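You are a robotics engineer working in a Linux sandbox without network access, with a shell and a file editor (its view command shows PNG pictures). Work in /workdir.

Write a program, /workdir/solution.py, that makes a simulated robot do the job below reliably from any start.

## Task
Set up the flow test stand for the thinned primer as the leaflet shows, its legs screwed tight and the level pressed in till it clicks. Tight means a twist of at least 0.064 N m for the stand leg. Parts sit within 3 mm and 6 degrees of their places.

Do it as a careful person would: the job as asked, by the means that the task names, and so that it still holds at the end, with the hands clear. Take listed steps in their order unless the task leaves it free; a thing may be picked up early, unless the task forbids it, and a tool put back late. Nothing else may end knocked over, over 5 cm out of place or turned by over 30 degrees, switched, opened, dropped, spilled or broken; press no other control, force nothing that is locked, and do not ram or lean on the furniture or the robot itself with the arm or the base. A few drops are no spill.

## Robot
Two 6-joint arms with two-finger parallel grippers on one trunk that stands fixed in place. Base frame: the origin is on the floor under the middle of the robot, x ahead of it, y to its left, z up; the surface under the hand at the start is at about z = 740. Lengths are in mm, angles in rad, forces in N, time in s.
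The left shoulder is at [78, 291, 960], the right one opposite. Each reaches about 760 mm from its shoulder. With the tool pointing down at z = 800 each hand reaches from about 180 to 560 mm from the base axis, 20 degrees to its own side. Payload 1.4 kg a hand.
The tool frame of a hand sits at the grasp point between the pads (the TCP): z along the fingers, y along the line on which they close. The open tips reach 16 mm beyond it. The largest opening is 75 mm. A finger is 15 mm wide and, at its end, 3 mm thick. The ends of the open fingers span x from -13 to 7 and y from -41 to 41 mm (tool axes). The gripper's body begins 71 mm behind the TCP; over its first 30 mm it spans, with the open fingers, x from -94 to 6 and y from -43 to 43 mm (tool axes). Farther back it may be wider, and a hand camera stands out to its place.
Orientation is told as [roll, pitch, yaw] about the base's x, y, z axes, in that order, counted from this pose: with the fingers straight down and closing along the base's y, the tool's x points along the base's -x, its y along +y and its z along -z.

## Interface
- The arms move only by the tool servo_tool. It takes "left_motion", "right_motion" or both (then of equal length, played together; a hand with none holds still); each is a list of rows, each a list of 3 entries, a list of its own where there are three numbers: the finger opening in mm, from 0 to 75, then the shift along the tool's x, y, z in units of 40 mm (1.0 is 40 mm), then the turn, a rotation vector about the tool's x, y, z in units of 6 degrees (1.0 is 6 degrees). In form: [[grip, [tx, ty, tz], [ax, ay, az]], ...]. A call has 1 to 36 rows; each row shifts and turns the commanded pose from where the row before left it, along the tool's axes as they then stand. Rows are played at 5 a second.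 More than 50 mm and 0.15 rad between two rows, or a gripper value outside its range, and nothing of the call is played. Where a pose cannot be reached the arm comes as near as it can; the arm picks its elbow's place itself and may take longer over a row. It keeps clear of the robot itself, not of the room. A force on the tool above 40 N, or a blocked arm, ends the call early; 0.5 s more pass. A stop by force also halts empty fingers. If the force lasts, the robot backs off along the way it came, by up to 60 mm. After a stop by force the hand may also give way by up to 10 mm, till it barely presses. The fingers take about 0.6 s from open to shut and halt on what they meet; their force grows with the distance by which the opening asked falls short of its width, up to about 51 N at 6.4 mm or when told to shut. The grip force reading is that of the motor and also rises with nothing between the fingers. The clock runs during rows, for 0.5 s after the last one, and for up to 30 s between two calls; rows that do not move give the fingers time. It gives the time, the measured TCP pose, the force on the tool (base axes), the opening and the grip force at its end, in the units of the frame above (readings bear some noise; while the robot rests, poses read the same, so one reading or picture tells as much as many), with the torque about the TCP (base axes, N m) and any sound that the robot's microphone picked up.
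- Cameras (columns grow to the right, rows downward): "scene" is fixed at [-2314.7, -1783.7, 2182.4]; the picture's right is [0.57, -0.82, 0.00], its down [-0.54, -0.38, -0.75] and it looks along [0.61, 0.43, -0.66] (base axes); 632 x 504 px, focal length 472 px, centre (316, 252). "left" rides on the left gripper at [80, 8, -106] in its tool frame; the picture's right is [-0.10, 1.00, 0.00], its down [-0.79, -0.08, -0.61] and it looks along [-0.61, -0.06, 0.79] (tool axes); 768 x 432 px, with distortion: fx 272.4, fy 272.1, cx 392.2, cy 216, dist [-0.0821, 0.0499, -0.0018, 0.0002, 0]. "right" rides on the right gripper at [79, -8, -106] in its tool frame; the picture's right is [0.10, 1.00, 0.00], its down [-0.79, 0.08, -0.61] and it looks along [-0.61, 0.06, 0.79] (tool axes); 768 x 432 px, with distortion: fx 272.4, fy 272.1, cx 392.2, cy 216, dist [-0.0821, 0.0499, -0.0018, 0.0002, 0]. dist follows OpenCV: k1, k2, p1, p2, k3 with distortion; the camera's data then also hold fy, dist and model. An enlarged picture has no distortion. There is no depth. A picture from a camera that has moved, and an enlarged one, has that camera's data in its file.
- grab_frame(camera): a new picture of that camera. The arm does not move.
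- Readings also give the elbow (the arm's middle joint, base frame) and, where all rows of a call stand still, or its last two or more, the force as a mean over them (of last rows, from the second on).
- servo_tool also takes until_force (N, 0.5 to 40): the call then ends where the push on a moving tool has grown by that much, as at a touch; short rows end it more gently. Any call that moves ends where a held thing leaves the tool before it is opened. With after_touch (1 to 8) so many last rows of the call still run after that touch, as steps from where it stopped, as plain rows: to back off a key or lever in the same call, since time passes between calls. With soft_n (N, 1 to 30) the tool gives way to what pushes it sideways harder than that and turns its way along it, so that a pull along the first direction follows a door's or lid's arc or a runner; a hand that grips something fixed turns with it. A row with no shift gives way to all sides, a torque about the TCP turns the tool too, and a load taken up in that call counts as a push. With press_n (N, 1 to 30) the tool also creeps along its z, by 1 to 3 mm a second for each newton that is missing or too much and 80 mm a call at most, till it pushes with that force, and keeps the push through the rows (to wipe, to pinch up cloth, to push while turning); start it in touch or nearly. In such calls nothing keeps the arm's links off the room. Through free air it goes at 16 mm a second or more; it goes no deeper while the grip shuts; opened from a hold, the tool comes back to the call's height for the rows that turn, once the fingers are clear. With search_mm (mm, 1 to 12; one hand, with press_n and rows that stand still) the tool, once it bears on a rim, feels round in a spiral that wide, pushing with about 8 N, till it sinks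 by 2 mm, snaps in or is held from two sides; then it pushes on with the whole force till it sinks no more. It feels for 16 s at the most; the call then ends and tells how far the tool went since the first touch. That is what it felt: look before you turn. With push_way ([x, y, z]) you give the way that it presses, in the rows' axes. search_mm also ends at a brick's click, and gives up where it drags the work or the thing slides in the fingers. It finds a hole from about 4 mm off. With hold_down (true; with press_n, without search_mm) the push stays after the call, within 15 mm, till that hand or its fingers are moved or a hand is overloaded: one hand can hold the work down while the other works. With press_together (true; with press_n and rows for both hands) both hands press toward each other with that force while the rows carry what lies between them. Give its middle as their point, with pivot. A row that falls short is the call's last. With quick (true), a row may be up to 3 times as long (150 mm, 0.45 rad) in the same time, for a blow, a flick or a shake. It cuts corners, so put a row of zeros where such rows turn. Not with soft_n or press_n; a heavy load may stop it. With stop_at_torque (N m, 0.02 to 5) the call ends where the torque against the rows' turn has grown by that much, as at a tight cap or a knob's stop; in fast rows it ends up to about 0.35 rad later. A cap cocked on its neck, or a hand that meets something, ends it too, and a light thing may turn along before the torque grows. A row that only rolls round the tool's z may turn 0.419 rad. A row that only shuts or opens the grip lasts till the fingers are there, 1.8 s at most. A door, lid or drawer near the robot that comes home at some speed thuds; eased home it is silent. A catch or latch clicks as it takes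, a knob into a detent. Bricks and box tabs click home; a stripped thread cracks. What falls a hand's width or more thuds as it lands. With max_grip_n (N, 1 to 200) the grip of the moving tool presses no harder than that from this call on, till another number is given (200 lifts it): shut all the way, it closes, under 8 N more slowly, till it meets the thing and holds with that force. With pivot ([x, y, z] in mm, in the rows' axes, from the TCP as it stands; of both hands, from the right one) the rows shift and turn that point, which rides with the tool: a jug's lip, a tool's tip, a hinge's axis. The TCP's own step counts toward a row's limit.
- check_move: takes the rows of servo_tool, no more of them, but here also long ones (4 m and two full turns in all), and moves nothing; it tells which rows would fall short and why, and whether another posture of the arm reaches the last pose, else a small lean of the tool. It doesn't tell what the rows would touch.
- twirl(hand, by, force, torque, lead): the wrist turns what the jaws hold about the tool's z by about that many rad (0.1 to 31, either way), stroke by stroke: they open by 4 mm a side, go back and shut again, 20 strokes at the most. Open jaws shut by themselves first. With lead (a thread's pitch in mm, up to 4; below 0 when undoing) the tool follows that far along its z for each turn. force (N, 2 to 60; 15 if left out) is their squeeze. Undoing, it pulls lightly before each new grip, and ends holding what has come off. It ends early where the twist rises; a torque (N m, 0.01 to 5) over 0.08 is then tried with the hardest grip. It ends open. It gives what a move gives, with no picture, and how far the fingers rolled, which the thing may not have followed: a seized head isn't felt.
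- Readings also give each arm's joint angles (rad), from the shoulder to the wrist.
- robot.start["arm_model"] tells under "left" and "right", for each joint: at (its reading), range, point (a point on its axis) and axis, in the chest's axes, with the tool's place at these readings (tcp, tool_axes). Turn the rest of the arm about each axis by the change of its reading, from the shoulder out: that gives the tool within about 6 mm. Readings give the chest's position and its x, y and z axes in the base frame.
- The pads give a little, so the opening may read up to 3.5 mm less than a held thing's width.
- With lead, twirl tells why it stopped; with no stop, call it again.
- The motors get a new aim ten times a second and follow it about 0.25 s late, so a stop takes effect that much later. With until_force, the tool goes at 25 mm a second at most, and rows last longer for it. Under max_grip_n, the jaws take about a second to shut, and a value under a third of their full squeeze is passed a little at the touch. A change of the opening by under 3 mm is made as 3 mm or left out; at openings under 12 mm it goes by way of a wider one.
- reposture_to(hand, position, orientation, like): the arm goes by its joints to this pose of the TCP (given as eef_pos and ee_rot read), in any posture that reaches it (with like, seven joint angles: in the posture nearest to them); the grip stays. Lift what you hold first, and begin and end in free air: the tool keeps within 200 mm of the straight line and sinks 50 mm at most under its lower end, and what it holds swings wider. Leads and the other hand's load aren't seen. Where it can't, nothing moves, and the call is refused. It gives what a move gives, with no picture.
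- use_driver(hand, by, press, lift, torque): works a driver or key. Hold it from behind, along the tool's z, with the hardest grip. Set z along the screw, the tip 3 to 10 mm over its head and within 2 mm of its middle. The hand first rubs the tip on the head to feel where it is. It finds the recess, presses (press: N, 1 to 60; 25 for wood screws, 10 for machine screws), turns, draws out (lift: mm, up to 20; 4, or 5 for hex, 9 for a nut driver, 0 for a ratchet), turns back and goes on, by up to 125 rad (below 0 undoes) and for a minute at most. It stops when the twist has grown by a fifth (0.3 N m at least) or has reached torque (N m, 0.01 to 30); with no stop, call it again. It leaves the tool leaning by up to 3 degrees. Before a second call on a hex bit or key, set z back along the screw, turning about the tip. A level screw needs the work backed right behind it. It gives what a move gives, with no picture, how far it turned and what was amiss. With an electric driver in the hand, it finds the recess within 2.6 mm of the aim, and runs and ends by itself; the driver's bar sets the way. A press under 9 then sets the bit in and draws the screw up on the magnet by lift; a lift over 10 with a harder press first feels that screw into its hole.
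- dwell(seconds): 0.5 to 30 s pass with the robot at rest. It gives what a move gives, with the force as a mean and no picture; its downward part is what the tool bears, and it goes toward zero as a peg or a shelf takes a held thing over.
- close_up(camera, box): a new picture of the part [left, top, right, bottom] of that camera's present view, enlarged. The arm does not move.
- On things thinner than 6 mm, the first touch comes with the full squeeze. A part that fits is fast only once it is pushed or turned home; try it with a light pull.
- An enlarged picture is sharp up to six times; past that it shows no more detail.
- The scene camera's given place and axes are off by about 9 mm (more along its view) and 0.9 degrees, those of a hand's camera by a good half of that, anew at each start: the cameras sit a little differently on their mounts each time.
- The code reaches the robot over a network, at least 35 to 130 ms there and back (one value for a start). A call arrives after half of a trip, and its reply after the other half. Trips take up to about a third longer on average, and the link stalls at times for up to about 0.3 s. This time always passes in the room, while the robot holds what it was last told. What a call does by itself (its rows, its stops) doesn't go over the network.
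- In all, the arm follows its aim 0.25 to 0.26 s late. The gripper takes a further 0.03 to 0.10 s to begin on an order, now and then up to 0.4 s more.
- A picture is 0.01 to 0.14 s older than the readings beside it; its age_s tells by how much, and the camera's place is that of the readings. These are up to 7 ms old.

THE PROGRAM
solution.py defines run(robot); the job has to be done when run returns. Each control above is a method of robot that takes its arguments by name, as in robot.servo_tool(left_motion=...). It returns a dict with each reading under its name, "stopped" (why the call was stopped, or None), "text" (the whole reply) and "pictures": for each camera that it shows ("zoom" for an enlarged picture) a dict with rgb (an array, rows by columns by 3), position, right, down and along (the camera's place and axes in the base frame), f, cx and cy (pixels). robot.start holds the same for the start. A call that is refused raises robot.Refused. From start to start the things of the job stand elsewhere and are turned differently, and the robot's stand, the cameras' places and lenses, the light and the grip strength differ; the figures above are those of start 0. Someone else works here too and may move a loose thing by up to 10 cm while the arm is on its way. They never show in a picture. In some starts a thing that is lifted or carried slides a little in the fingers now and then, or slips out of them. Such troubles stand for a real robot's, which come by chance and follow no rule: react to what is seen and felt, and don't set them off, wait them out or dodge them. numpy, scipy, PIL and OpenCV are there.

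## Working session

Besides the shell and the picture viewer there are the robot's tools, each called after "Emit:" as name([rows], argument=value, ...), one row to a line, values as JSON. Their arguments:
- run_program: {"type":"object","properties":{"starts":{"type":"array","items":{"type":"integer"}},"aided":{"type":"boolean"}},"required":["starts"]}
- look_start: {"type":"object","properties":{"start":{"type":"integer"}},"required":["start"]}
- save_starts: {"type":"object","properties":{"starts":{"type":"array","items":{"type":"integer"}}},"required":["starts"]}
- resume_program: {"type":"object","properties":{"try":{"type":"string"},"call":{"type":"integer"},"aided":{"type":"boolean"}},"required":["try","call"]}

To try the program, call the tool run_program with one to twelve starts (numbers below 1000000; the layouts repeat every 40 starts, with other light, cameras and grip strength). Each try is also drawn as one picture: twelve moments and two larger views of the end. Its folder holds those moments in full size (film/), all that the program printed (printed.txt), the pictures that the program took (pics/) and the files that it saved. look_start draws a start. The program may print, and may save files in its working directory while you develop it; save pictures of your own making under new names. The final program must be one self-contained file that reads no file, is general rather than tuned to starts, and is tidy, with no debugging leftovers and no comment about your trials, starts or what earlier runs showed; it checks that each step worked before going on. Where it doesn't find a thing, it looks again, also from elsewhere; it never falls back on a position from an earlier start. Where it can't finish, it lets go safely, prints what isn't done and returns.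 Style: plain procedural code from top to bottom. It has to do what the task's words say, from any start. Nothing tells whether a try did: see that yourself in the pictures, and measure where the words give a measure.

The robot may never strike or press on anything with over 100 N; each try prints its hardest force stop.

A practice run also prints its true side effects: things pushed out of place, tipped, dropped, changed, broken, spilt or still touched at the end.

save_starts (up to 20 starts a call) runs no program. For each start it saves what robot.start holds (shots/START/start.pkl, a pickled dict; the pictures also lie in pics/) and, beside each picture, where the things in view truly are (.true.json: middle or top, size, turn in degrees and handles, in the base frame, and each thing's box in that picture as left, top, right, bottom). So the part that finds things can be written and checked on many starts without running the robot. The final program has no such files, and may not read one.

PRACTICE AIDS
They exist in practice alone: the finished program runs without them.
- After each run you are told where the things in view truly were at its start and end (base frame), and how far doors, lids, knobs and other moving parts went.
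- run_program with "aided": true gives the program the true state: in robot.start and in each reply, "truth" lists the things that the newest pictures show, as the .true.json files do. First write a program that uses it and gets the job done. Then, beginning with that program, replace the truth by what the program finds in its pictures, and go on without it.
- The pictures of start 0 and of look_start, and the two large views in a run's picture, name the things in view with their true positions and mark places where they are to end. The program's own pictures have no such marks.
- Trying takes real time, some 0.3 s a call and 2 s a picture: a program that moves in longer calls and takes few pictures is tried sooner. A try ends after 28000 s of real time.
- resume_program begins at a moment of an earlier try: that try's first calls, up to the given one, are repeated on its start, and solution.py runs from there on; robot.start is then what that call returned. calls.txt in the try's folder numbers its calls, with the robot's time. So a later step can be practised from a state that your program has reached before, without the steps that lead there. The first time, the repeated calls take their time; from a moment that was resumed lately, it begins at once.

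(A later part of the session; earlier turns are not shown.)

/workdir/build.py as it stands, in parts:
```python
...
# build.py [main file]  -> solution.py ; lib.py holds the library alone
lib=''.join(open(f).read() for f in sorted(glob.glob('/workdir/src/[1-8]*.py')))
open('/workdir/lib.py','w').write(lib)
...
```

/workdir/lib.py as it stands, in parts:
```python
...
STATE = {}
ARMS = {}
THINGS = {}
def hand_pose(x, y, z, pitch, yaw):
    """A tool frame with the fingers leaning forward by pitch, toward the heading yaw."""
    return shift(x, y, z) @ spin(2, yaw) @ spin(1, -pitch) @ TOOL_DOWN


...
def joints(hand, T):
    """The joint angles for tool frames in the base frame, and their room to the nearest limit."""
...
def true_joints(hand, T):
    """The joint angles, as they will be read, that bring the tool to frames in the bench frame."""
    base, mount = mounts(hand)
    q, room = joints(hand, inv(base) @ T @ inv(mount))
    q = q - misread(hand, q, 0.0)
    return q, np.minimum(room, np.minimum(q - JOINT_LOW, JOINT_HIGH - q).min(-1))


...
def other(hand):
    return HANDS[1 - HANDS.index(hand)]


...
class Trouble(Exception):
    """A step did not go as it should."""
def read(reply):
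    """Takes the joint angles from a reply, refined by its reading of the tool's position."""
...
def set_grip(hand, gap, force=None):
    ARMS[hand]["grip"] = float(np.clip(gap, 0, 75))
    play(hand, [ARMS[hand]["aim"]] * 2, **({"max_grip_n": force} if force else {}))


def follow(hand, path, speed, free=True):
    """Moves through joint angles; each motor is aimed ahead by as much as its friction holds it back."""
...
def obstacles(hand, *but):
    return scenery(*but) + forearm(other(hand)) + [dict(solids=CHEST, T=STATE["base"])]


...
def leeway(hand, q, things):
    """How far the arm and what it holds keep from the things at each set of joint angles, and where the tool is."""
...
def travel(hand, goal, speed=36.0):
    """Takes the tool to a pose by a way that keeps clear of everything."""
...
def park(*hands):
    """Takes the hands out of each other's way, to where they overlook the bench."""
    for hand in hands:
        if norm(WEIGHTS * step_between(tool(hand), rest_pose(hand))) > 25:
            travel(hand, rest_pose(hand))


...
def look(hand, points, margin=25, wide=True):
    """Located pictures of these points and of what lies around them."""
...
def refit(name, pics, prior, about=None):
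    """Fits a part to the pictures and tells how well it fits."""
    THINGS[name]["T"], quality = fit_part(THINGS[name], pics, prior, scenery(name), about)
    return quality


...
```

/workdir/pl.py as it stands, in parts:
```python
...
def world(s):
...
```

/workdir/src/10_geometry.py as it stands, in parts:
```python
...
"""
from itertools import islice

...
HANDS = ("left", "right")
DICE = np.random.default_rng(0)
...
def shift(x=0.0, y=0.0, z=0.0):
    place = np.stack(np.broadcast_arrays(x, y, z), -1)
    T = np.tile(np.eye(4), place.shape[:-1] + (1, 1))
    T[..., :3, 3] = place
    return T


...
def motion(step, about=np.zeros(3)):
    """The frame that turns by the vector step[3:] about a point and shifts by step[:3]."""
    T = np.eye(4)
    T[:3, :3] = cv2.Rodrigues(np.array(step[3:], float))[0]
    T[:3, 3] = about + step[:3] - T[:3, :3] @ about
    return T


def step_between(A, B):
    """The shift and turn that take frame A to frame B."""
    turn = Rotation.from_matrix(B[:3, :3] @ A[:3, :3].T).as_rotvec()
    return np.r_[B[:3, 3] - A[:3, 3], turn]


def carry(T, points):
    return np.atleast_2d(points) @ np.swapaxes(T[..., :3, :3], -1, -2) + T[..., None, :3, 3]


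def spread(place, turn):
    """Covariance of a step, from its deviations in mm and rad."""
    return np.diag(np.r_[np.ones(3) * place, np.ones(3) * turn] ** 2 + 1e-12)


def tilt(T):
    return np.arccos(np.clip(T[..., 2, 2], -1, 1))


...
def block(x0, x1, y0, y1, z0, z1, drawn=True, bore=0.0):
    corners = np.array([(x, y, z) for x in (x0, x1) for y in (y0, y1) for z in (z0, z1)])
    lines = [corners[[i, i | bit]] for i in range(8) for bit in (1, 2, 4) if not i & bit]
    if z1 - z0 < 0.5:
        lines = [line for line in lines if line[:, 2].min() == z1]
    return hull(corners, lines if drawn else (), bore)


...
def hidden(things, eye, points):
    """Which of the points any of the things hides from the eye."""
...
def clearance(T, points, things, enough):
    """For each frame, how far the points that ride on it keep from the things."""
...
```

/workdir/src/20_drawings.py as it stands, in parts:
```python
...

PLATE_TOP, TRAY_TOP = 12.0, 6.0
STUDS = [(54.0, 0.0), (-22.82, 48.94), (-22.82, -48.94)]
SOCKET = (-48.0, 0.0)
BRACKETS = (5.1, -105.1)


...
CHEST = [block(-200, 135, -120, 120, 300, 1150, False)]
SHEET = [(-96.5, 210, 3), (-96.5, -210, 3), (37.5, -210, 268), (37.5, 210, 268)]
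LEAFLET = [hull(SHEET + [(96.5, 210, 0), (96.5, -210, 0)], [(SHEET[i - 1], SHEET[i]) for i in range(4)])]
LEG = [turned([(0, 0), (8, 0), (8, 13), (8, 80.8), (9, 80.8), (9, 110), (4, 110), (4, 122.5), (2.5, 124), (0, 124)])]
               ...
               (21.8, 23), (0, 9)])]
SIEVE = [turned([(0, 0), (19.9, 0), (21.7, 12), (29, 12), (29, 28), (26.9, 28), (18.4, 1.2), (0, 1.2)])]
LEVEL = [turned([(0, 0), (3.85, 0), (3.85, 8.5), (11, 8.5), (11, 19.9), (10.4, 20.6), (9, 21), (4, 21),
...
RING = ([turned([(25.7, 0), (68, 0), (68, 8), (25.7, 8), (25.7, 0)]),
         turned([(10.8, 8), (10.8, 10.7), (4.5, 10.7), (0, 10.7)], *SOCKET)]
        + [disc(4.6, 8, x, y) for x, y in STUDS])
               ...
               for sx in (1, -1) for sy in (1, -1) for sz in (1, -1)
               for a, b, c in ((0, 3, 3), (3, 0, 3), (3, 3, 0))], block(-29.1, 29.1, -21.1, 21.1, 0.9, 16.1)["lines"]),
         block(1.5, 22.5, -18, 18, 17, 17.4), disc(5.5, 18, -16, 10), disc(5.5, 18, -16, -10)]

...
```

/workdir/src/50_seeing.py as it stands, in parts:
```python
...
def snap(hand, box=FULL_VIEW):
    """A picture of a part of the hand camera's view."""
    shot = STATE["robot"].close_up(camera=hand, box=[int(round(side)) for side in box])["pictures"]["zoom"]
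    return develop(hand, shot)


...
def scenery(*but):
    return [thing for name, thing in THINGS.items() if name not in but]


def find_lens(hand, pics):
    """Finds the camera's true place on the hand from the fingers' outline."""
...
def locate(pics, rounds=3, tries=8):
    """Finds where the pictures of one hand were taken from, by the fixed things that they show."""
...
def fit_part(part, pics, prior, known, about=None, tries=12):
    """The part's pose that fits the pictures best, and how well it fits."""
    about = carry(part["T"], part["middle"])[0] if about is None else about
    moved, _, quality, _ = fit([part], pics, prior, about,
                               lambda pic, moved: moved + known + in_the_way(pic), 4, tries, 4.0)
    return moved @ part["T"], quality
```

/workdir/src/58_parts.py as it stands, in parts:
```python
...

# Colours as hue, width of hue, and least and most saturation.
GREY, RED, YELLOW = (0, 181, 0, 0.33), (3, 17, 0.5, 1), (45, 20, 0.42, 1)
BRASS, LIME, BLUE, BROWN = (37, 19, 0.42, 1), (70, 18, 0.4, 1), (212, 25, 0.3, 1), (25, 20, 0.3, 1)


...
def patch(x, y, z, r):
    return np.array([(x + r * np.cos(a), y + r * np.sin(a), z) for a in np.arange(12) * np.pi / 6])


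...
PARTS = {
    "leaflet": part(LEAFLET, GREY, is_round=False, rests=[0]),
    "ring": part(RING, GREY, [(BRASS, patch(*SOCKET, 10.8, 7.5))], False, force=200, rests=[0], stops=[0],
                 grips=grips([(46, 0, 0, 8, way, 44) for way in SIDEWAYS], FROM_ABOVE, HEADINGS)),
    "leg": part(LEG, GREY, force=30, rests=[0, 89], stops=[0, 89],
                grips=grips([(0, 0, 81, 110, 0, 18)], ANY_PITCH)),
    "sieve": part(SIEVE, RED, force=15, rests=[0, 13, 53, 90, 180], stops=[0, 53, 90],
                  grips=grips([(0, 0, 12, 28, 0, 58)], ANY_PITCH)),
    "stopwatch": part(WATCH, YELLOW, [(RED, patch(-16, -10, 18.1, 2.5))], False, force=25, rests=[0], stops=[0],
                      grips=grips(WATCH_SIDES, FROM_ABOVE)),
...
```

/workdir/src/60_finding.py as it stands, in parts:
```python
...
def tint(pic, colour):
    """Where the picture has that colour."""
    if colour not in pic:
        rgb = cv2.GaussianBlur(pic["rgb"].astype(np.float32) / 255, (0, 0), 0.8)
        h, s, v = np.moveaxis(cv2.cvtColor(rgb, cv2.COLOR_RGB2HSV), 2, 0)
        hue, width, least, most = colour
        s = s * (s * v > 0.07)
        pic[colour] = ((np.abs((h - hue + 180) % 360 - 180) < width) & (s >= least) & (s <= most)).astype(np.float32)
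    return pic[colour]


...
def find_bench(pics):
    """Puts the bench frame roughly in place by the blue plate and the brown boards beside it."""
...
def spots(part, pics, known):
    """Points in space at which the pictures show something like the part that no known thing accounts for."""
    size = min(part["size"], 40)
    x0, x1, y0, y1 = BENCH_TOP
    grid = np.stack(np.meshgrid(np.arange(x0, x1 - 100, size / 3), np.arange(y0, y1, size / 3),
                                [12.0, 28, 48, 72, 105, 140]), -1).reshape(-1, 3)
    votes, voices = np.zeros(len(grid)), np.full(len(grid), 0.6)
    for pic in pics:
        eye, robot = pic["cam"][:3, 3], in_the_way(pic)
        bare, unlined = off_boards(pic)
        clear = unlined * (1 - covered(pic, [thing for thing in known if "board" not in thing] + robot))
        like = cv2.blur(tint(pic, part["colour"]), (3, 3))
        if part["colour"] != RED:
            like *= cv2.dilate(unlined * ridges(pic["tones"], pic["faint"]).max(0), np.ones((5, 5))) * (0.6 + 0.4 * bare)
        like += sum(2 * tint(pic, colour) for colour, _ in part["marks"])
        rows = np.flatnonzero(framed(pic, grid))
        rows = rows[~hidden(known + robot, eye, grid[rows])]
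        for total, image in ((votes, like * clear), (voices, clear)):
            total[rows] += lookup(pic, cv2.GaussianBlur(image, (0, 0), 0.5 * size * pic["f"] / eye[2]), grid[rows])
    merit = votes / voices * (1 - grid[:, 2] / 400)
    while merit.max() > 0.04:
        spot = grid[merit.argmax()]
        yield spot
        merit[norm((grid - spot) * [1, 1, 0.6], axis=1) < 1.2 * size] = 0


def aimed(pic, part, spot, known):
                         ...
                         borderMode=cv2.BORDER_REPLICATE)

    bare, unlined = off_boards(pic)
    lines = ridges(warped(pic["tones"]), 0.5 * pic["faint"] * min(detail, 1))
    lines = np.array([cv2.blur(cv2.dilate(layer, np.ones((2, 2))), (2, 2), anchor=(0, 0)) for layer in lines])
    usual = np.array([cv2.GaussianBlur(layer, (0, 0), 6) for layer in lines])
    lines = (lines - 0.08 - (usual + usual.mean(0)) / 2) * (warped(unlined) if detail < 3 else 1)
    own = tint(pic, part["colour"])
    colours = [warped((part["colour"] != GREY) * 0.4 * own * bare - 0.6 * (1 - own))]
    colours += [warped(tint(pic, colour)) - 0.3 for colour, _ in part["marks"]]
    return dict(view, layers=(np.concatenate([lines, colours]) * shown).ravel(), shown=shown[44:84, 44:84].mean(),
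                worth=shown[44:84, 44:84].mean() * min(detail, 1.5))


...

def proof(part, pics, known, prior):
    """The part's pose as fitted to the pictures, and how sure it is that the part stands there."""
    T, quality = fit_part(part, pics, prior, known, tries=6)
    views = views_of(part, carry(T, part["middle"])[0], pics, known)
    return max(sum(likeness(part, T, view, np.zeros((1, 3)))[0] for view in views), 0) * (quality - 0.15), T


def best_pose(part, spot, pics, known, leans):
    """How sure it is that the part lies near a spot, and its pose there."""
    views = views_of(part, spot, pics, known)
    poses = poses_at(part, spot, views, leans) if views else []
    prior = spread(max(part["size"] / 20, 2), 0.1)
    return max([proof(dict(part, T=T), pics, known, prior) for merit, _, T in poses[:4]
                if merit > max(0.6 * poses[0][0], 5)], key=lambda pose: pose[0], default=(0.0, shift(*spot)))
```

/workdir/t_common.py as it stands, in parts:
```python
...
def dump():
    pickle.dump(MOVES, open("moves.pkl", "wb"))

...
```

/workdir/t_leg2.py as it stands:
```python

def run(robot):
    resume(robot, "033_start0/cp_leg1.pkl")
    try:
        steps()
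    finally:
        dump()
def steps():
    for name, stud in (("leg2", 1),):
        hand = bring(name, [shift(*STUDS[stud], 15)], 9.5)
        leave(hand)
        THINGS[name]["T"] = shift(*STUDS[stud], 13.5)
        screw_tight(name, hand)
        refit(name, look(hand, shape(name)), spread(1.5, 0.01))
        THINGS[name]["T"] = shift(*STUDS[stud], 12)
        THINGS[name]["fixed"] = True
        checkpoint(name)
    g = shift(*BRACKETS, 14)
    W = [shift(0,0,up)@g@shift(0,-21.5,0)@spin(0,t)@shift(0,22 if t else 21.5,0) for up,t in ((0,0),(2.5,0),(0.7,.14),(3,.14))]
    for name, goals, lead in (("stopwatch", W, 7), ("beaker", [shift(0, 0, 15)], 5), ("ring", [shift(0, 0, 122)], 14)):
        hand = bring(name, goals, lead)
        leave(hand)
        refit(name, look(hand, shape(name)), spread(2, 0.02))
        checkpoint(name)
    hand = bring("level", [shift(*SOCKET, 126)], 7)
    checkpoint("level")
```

View /workdir/v/a.png

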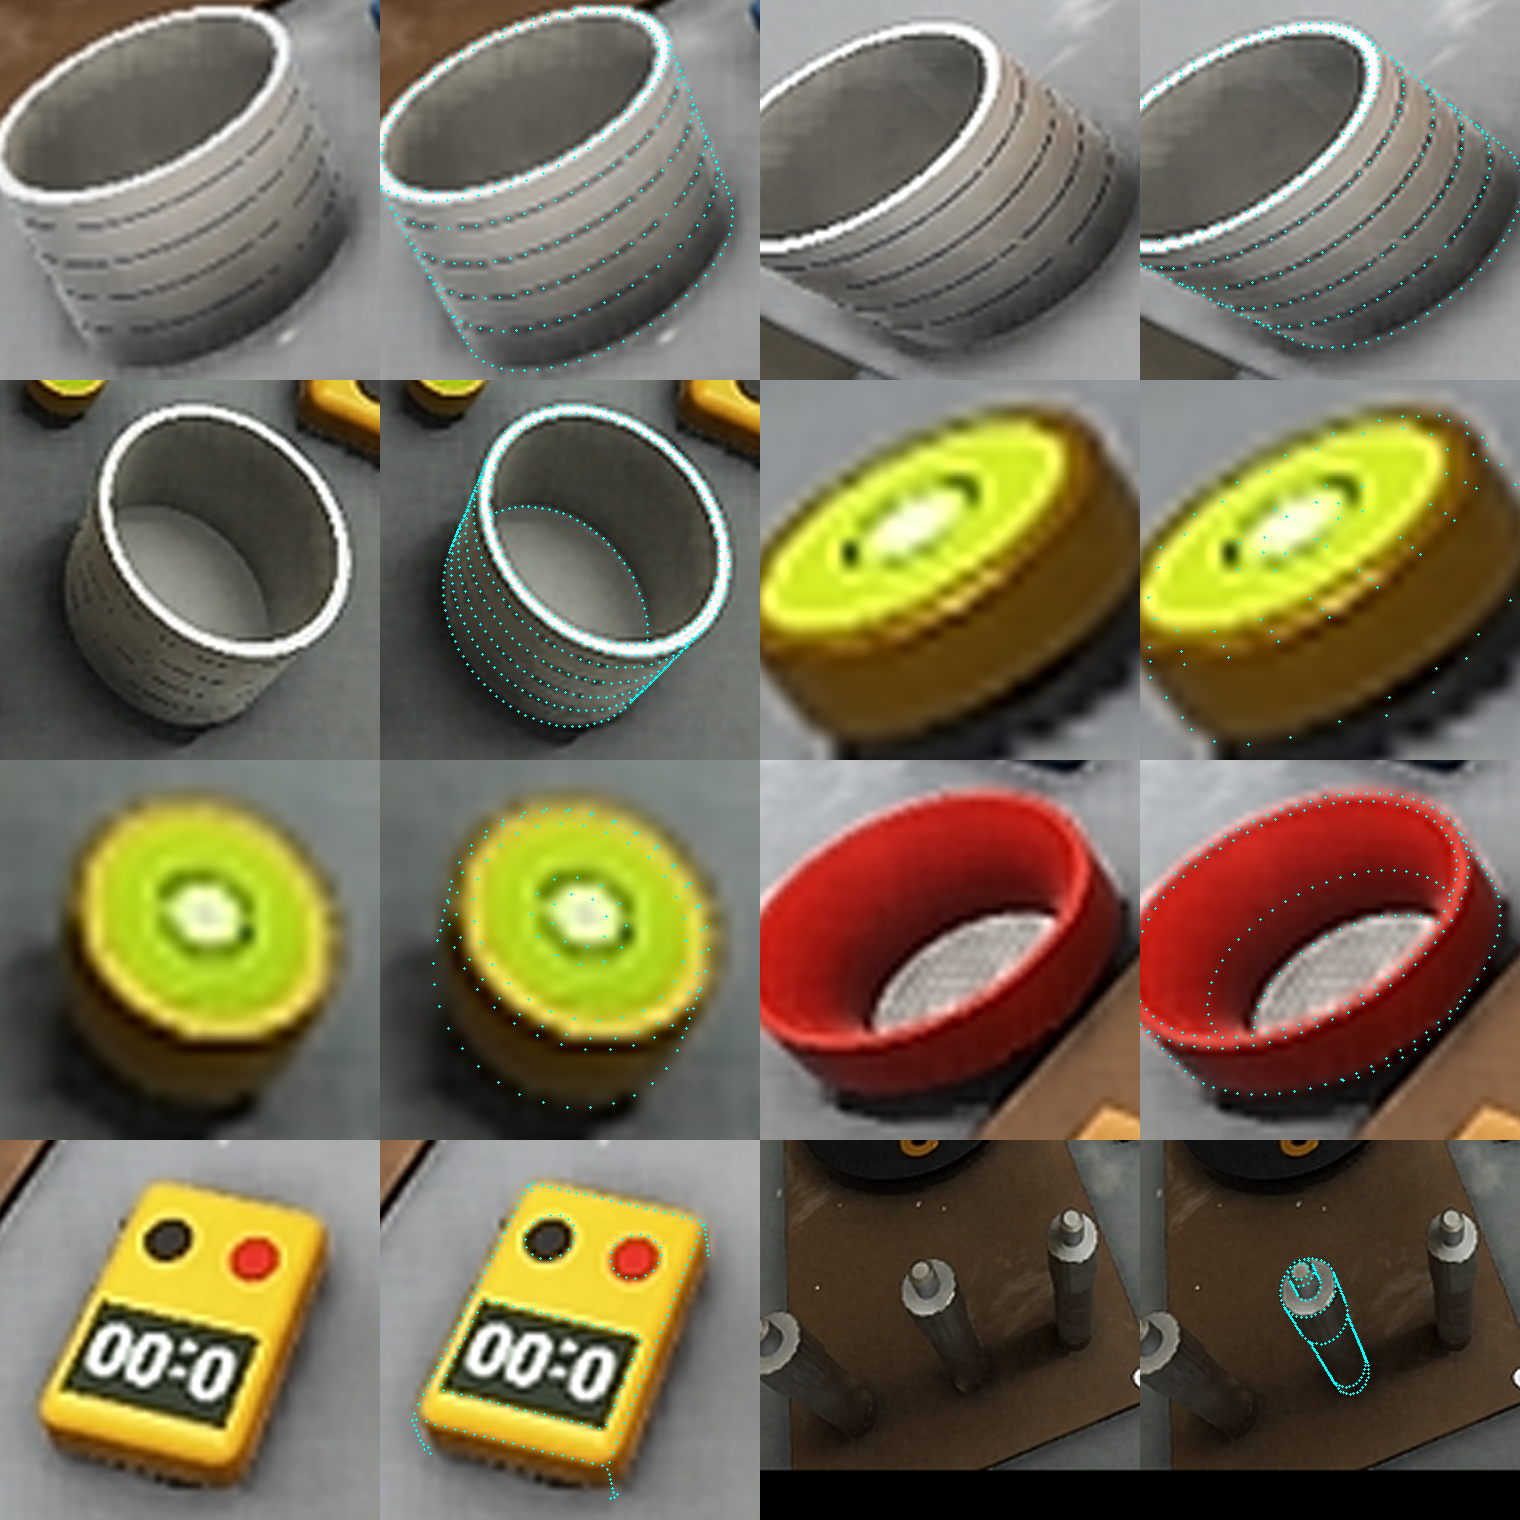

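```bash
cd /workdir; python3 - <<'EOF'
def sub(f,*pairs):
    s=open('/workdir/src/'+f).read()
    for a,b in zip(pairs[::2],pairs[1::2]):
        assert a in s,(f,a)
        s=s.replace(a,b)
    open('/workdir/src/'+f,'w').write(s)
sub('20_drawings.py',"SHEET = [(-96.5, 210, 3), (-96.5, -210, 3), (37.5, -210, 268), (37.5, 210, 268)]","SHEET = [(-97.5, 210, 1), (-97.5, -210, 1), (36.5, -210, 266), (36.5, 210, 266)]",
 "(21.7, 12), (29, 12), (29, 28)","(22.2, 12), (29, 12), (29, 28)",
 '''for a, b, c in ((0, 3, 3), (3, 0, 3), (3, 3, 0))], block(-29.1, 29.1, -21.1, 21.1, 0.9, 16.1)["lines"]),''',
 '''for a, b, c in ((0, 3, 3), (3, 0, 3), (3, 3, 0))],
              [*block(-29.3, 29.3, -21.3, 21.3, 16, 16)["lines"], *block(-30, 30, -22, 22, 2, 2)["lines"]]),''',
 '''BRACKETS = (5.1, -105.1)''','''BRACKETS = (5.1, -105.1)
LEG_PEGS, RING_PEG = [(-150, 140), (-150, 190), (-150, 240)], (10, 190)''',
 '''    lines = [corners[[i, i | bit]] for i in range(8) for bit in (1, 2, 4) if not i & bit]
''' if False else 'PLATE_TOP, TRAY_TOP','PLATE_TOP, TRAY_TOP')
sub('20_drawings.py','block(-29.3, 29.3, -21.3, 21.3, 16, 16)','block(-29.3, 29.3, -21.3, 21.3, 15.9, 16)','block(-30, 30, -22, 22, 2, 2)','block(-30, 30, -22, 22, 1.9, 2)')
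sub('58_parts.py','''# Colours as hue, width of hue, and least and most saturation.
GREY, RED, YELLOW = (0, 181, 0, 0.33), (3, 17, 0.5, 1), (45, 20, 0.42, 1)
BRASS, LIME, BLUE, BROWN = (37, 19, 0.42, 1), (70, 18, 0.4, 1), (212, 25, 0.3, 1), (25, 20, 0.3, 1)
''','''# Colours as hue, width of hue, least and most saturation, and most brightness.
SHINY, GREY, BLACK = (0, 181, 0, 1, 1), (0, 181, 0, 0.33, 1), (0, 181, 0, 0.5, 0.17)
RED, YELLOW, LIME = (3, 17, 0.5, 1, 1), (45, 20, 0.42, 1, 1), (70, 18, 0.4, 1, 1)
BRASS, BLUE, BROWN = (37, 19, 0.42, 1, 1), (212, 25, 0.3, 1, 1), (25, 20, 0.3, 1, 1)
''','part(RING, GREY','part(RING, BLACK','part(LEG, GREY','part(LEG, SHINY','patch(-16, -10, 18.1','patch(-16, 10, 18.1')
sub('60_finding.py','''        hue, width, least, most = colour
        s = s * (s * v > 0.07)
        pic[colour] = ((np.abs((h - hue + 180) % 360 - 180) < width) & (s >= least) & (s <= most)).astype(np.float32)''',
'''        hue, width, least, most, light = colour
        s = s * (s * v > 0.07)
        pic[colour] = np.float32((np.abs((h - hue + 180) % 360 - 180) < width) & (least <= s) & (s <= most) & (v <= light))''',
'''    size = min(part["size"], 40)
''','''    size = part["size"]
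''','size / 3), np.arange(y0, y1, size / 3),','min(size / 2.5, 12)), np.arange(y0, y1, min(size / 2.5, 12)),',
'if part["colour"] != RED:','if part["colour"] not in (RED, BLACK):',
'''(part["colour"] != GREY) * 0.4''','''(part["colour"] not in (SHINY, GREY)) * 0.4''',
"< 1.2 * size] = 0","< min(1.2 * size, 45)] = 0",
"(0, 0), 0.5 * size * pic","(0, 0), 0.5 * min(size, 50) * pic",
'''def proof(part, pics, known, prior):
    """The part's pose as fitted to the pictures, and how sure it is that the part stands there."""
    T, quality = fit_part(part, pics, prior, known, tries=6)
''','''def settled(part, T):
    """The pose made true to the way that the part rests, where it comes close to that."""
    middle, leans = carry(T, part["middle"])[0], np.radians(part["rests"])
    error = leans[np.abs(leans - tilt(T)).argmin()] - tilt(T)
    hinge = np.cross(Z, T[:3, 2])
    if abs(error) < 0.06:
        T = motion(np.r_[0, 0, 0, error * hinge / (norm(hinge) + 1e-9)], middle) @ T
    points = carry(T, part["skin"])
    floors = [thing for thing in THINGS.values() if "skin" not in thing]
    gap = clearance(np.eye(4)[None], points[points[:, 2] < points[:, 2].min() + 1.5], floors, 10)[0]
    return shift(0, 0, -gap * (abs(gap) < 4.5)) @ T


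def proof(part, pics, known, prior):
    """How sure it is that the part stands near its pose, and that pose as fitted to the pictures."""
    T, quality = fit_part(part, pics, prior, known, tries=6)
''')
sub('58_parts.py','rests=[0, 13, 53, 90, 180]','rests=[0, 12, 53, 90, 180]')
EOF
cat > src/72_looking.py <<'EOF'


# ---------------------------------------------------------------- looking around

# Where the left hand goes to overlook the bench (base frame): x, y, z, pitch and heading. The right one mirrors it.
OUTLOOKS = [(375, 120, 1060, 0.35, -0.15), (280, 130, 990, 0.0, -0.1), (330, 290, 980, 0.15, -0.25),
            (470, 190, 1030, 0.45, -0.45), (440, 300, 1040, 0.5, 0.0)]
FINGER_VIEW = (160, 130, 620, 388)
ANY_TILT = np.arange(0, 181, 15)


def outlook(hand, place):
    side = 1 if hand == "left" else -1
    return hand_pose(*np.multiply(place, [1, side, 1, 1, side]))


def find_bearings():
    """Finds the cameras' places on the hands, and the robot's place at the bench."""
    for place in OUTLOOKS:
        for hand in HANDS:
            follow(hand, [joints(hand, outlook(hand, place))[0]], 30)
            if "lens" not in ARMS[hand]:
                find_lens(hand, [snap(hand, FINGER_VIEW)])
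                set_grip(hand, 0)
        pics = [snap(hand) for hand in HANDS]
        if find_bench(pics) and min(locate([pic], 5, 40) for pic in pics) > 0.33:
            return
    raise Trouble("the base plate is not to be seen")


def survey(astray):
    """Pictures of the whole bench, from the outlooks or from places that far beside them."""
    pics = []
    for hand in HANDS:
        set_grip(hand, 0)
    for place in OUTLOOKS:
        for hand in HANDS:
            pose = STATE["base"] @ outlook(hand, place + astray * DICE.uniform(-1, 1, 5) * [1, 1, 0.3, 0.004, 0.004])
            q, room = true_joints(hand, pose[None])
            if room[0] > 0.03 and leeway(hand, q, obstacles(hand))[0][0] > 25:
                travel(hand, pose)
                pics.append(snap(hand))
                locate(pics[-1:])
    return pics


def peer(point, size, views=2, hands=HANDS):
    """Close pictures of what lies around a point, from as many different sides."""
    around = point + size * np.array([(x, y, 0.2) for x in (-0.6, 0, 0.6) for y in (-0.6, 0, 0.6)])
    poses = np.array([hand_pose(*point, pitch, heading) @ shift(-aside, 0, -back)
                      for pitch in np.radians(np.arange(-25, 51, 15)) for heading in np.radians(np.arange(-80, 81, 20))
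                      for aside, back in ((20, 115), (5, 190))])
    park(*hands)
    choices = []
    for hand in hands:
        q, room = true_joints(hand, poses)
        good = np.flatnonzero(room > 0.1)
        for i in good[leeway(hand, q[good], obstacles(hand))[0] > 28] if len(good) else ():
            eye = (poses[i] @ ARMS[hand]["lens"])[:3, 3]
            seen = 1 - hidden([thing for thing in scenery() if not thing.get("sought")], eye, around).mean()
            choices.append([3 * seen - norm(eye - point) / 150, hand, poses[i], (eye - point) / norm(eye - point)])
    pics = []
    for _ in range(min(views, len(choices))):
        _, hand, pose, way = max(choices, key=lambda choice: choice[0] + 0.5 * choice[3][2])
        for choice in choices:
            choice[0] -= 4 * max(0.7 - norm(choice[3] - way), 0)
        park(other(hand))
        set_grip(hand, 0)
        travel(hand, pose)
        pics += look(hand, point + size * np.r_[np.eye(3), -np.eye(3)], 20)[:1]
    return pics


def search(name, pics, hints=()):
    """Looks for a part in the pictures, first at the hinted spots, and from close by where they leave doubt."""
    part, known, found = PARTS[name.split()[0]], scenery("room"), []
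    for spot in chain(hints, islice(spots(part, pics, known), 10)):
        found.append((*best_pose(part, spot, pics, known, part["rests"]), spot))
        if found[-1][0] > (6 if len(found) <= len(hints) else 24):
            return found[-1][1]
    seen = []
    for sure, T, spot in sorted(found, key=lambda pose: -max(pose[0], 3)):
        spot = carry(T, part["middle"])[0] if sure > 3 else spot
        if len(seen) < 4 and all(norm(spot - old) > part["size"] for old in seen):
            seen.append(spot)
            close = peer(spot, part["size"] + 10)
            sure, T = best_pose(part, spot, close, known, np.union1d(part["rests"], ANY_TILT))
            if sure > 12:
                return T
    return None


def find_all():
    """Makes sure where every loose thing is: those that are gone from their places are sought anew."""
    for attempt in range(3):
        pics = survey(12 * attempt + 10 * STATE["whim"])
        for name in [name for name in LOOSE if name in THINGS and not THINGS[name].get("fixed")]:
            T, quality = fit_part(THINGS[name], pics, spread(2, 0.03), scenery(name))
            if quality < 0.27:
                del THINGS[name]
            elif not THINGS[name].get("placed") or not near(THINGS[name], T, THINGS[name]["T"]):
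                THINGS[name].update(T=settled(THINGS[name], T), placed=False)
        for name in [name for name in LOOSE if name not in THINGS]:
            part = PARTS[name.split()[0]]
            taken = [thing["T"][:2, 3] for thing in THINGS.values() if "skin" in thing]
            T = search(name, pics, [np.array(spot) for spot in part.get("hints", ())
                                    if all(norm(place - spot[:2]) > 15 for place in taken)])
            if T is not None:
                THINGS[name] = dict(part, T=settled(part, T))
                refit(name, pics, spread([1, 1, 0.1], [0.002, 0.002, 0.02 * (not part["round"])]))
        if all(name in THINGS for name in LOOSE):
            return
    raise Trouble("these are not to be seen: " + ", ".join(name for name in LOOSE if name not in THINGS))


def near(part, T, goal):
    """Whether a part at this pose counts as sitting at the goal."""
    step = step_between(goal @ shift(*part["middle"]), T @ shift(*part["middle"]))
    lean = tilt(inv(goal) @ T) if part["round"] else norm(step[3:])
    return norm(step[:2]) < 2.6 and abs(step[2]) < 3.6 and lean < 0.075
EOF
python3 - <<'EOF'
exec(open('/dev/stdin').read()) if False else None
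def sub(f,*pairs):
    s=open('/workdir/src/'+f).read()
    for a,b in zip(pairs[::2],pairs[1::2]):
        assert a in s,(f,a)
        s=s.replace(a,b)
    open('/workdir/src/'+f,'w').write(s)
sub('10_geometry.py','from itertools import islice','from itertools import chain, islice')
sub('58_parts.py','''"leaflet": part(LEAFLET, GREY, is_round=False, rests=[0]),''','''"leaflet": part(LEAFLET, GREY, is_round=False, rests=[0], hints=[(240.0, 0, 130)]),''',
'''force=200, rests=[0], stops=[0],''','''force=200, rests=[0], stops=[0],
                 hints=[(*RING_PEG, 24.0)],''','''rests=[0, 89], stops=[0, 89],''','''rests=[0, 89], stops=[0, 89], hints=[(*peg, 68.0) for peg in LEG_PEGS],''')
open('/workdir/src/58_parts.py','a').write('''LOOSE = ["leaflet", "sieve", "stopwatch", "ring", "leg 1", "leg 2", "leg 3", "beaker", "cup", "level"]
''')
open('/workdir/ed.py','w').write('''def sub(f,*pairs):
    f=f if '/' in f or f.startswith('t_') else '/workdir/src/'+f
    s=open(f).read()
    for a,b in zip(pairs[::2],pairs[1::2]):
        assert a in s,(f,a)
        s=s.replace(a,b)
    open(f,'w').write(s)
def cut(f,a,b,new):
    f=f if '/' in f or f.startswith('t_') else '/workdir/src/'+f
    s=open(f).read(); i=s.index(a); j=s.index(b,i) if b else len(s)
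    open(f,'w').write(s[:i]+new+s[j:])
''')
EOF
python3 build.py t_common.py t_leg2.py; cat > sp.py <<'EOF'
from pl import *
def fake_peer(spot,size): print('   peer',spot.round()); return []
lib.peer=fake_peer
_bp=lib.best_pose
def bp(*a):
    r=_bp(*a); S.append('%.0f'%r[0]); return r
lib.best_pose=bp
_s=lib.search
def se(n,*a):
    S.clear(); t=time.time(); T=_s(n,*a); P=PARTS[n.split()[0]]
    cs=[carry(W[k]['T'],P['middle'])[0] for k in W if k[:3]==n[:3] and 'skin' in W[k] and n!='leaflet'] or [np.zeros(3)]
    if T is not None: T2=settled(P,T); q=carry(T2,P['middle'])[0]; c=min(cs,key=lambda c:norm(c-q))
    out.append('%s %s %s'%(n,','.join(S),'NONE' if T is None else ('' if norm(q-c)<1.8 else str((q-c).round()))+(' t%.0f'%np.degrees(tilt(T2)) if tilt(T2)>.01 else '')))
    return T
lib.search=se; S=[]
for s in map(int,sys.argv[1:]):
    pics=world(s); W=dict(THINGS); out=[]; STATE['whim']=0; t=time.time()
    for n in list(THINGS):
        if 'skin' in THINGS[n]: THINGS.pop(n)
    calls=[]
    def sv(a):
        if calls: raise Trouble('again')
        calls.append(1); return pics
    lib.survey=sv
    try: find_all()
    except Trouble as e: pass
    print(s,'%.0fs'%(time.time()-t),' | '.join(out))
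    pickle.dump({n:t['T'] for n,t in THINGS.items() if 'skin' in t},open('/tmp/found%d.pkl'%s,'wb'))
EOF
(python3 sp.py 0 1 2 3 4 5 6 7 8 9 44 48 > /tmp/a.txt 2>&1 & python3 sp.py 10 11 12 13 14 15 16 17 18 19 54 57 > /tmp/b.txt 2>&1; wait); cat /tmp/a.txt /tmp/b.txt
```

```text
0 16s leaflet 24 [242.  93. 133.] | sieve 70  t12 | stopwatch 78  | ring 104  | leg 1 21  | leg 2 22  | leg 3 19  | beaker 48  | cup 50  | level 82 
1 25s leaflet 22 [264. -77. 133.] | sieve 59  t12 | stopwatch 68  | ring 89  | leg 1 20  | leg 2 25  | leg 3 22  | beaker 33  | cup 3,1,0,-0,0,3,-0,38  | level 77 
2 20s leaflet 24 [263.  -2. 133.] | sieve 80  | stopwatch 74  | ring 84  | leg 1 17  | leg 2 23  | leg 3 21  | beaker 28  | cup 58  | level 33 
3 20s leaflet 23 [ 242. -110.  133.] | sieve 80  | stopwatch 68  | ring 88  | leg 1 18  | leg 2 17  | leg 3 13  | beaker 8,59  | cup 45  | level 70 
   peer [ -70. -239.   16.]
   peer [ -93. -229.   28.]
   peer [ -76. -217.   28.]
   peer [  11. -223.   72.]
4 28s leaflet 15 [213. -95. 133.] | sieve 57  | stopwatch 65  | ring 82  | leg 1 18  | leg 2 23  | leg 3 22  | beaker 41  | cup 40  | level 4,1,3,0,0,0,2,1,0,0,0,0,0,0 NONE
5 20s leaflet 12 [ 214. -112.  133.] | sieve 59  | stopwatch 66  | ring 76  | leg 1 20  | leg 2 12  | leg 3 7  | beaker 12,34  | cup 63  | level 72 [  67. -311.   11.]
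6 18s leaflet 22 [292.  14. 133.] | sieve 66  | stopwatch 65  | ring 71  | leg 1 16  | leg 2 9  | leg 3 7  | beaker 37  | cup 47  | level 36 
7 20s leaflet 23 [274. -91. 133.] | sieve 67  t12 | stopwatch 59  | ring 73  | leg 1 22  | leg 2 20  | leg 3 21  | beaker 43  | cup 49  | level 65 
8 17s leaflet 22 [ 231. -124.  133.] | sieve 66  | stopwatch 74  | ring 80  | leg 1 20  | leg 2 14  | leg 3 17  | beaker 3,49  | cup 44  t82 | level 73 
9 17s leaflet 19 [279.  34. 133.] | sieve 59  | stopwatch 73  | ring 79  | leg 1 17  | leg 2 7  | leg 3 11  | beaker 19,46  | cup 47  | level 76 
   peer [-42. 190.  24.]
   peer [-156.  161.    9.]
   peer [ -70. -239.   16.]
   peer [ -93. -223.   28.]
44 27s leaflet 20 [214. -89. 133.] | sieve 65  | stopwatch 72 [2. 0. 0.] | ring 89  | leg 1 21  | leg 2 26  | leg 3 22  | beaker 43  | cup 41  | level 4,5,0,7,0,0,20,1,0,0,0,0,0,0 NONE
48 16s leaflet 23 [ 231. -124.  133.] | sieve 74  | stopwatch 81  | ring 78  | leg 1 23  | leg 2 17  | leg 3 18  | beaker 3,43  | cup 41  t82 | level 75 
10 20s leaflet 21 [274.  46. 133.] | sieve 65  | stopwatch 60  | ring 78  | leg 1 23  | leg 2 12  | leg 3 8  | beaker 60  | cup 36  | level 41 
11 14s leaflet 25 [ 244. -102.  133.] | sieve 82  | stopwatch 64  | ring 89  | leg 1 17  | leg 2 10  | leg 3 13  | beaker 8,47  | cup 58  | level 84 
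12 18s leaflet 22 [ 260. -109.  133.] | sieve 44  t12 | stopwatch 58  | ring 67  | leg 1 17  | leg 2 18  | leg 3 17  | beaker 27  | cup 27  | level 35 
13 21s leaflet 22 [238.  24. 133.] | sieve 66  | stopwatch 0,39  | ring 65  | leg 1 21  | leg 2 20  | leg 3 17  | beaker 8,51  | cup 56  | level 30 [ 186. -253.   11.]
14 20s leaflet 24 [ 273. -114.  133.] | sieve 66  | stopwatch 71  | ring 88  | leg 1 21  | leg 2 19  | leg 3 17  | beaker 0,47  | cup 35  t82 | level 29  t174
15 20s leaflet 24 [284.  13. 133.] | sieve 80  | stopwatch 72  | ring 76  | leg 1 23  | leg 2 23  | leg 3 25  | beaker 42  | cup 65  | level 46 
16 21s leaflet 24 [253. -21. 133.] | sieve 47  | stopwatch 62  | ring 67  | leg 1 22  | leg 2 19  | leg 3 22  | beaker 27  | cup 25  t43 | level 58 
17 21s leaflet 20 [283. -16. 133.] | sieve 66  | stopwatch 58  | ring 66  | leg 1 19  | leg 2 21  | leg 3 14  | beaker 4,32  | cup 30  t48 | level 37 
18 18s leaflet 21 [274. -64. 133.] | sieve 76  | stopwatch 68  | ring 75  | leg 1 15  | leg 2 11  | leg 3 13  | beaker 2,49  | cup 34  t48 | level 56 
19 20s leaflet 21 [273. -82. 133.] | sieve 76  | stopwatch 57  | ring 72  | leg 1 18  | leg 2 20  | leg 3 21  | beaker 9,28  | cup 60  | level 30 
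54 19s leaflet 25 [ 273. -114.  133.] | sieve 69  | stopwatch 70  | ring 95  | leg 1 22  | leg 2 22  | leg 3 15  | beaker 1,49  | cup 39  t82 | level 28  t176
57 22s leaflet 22 [283. -16. 133.] | sieve 87  | stopwatch 70  | ring 92  | leg 1 21  | leg 2 29  | leg 3 26  | beaker 33  | cup 9,40  t48 | level 45 
```

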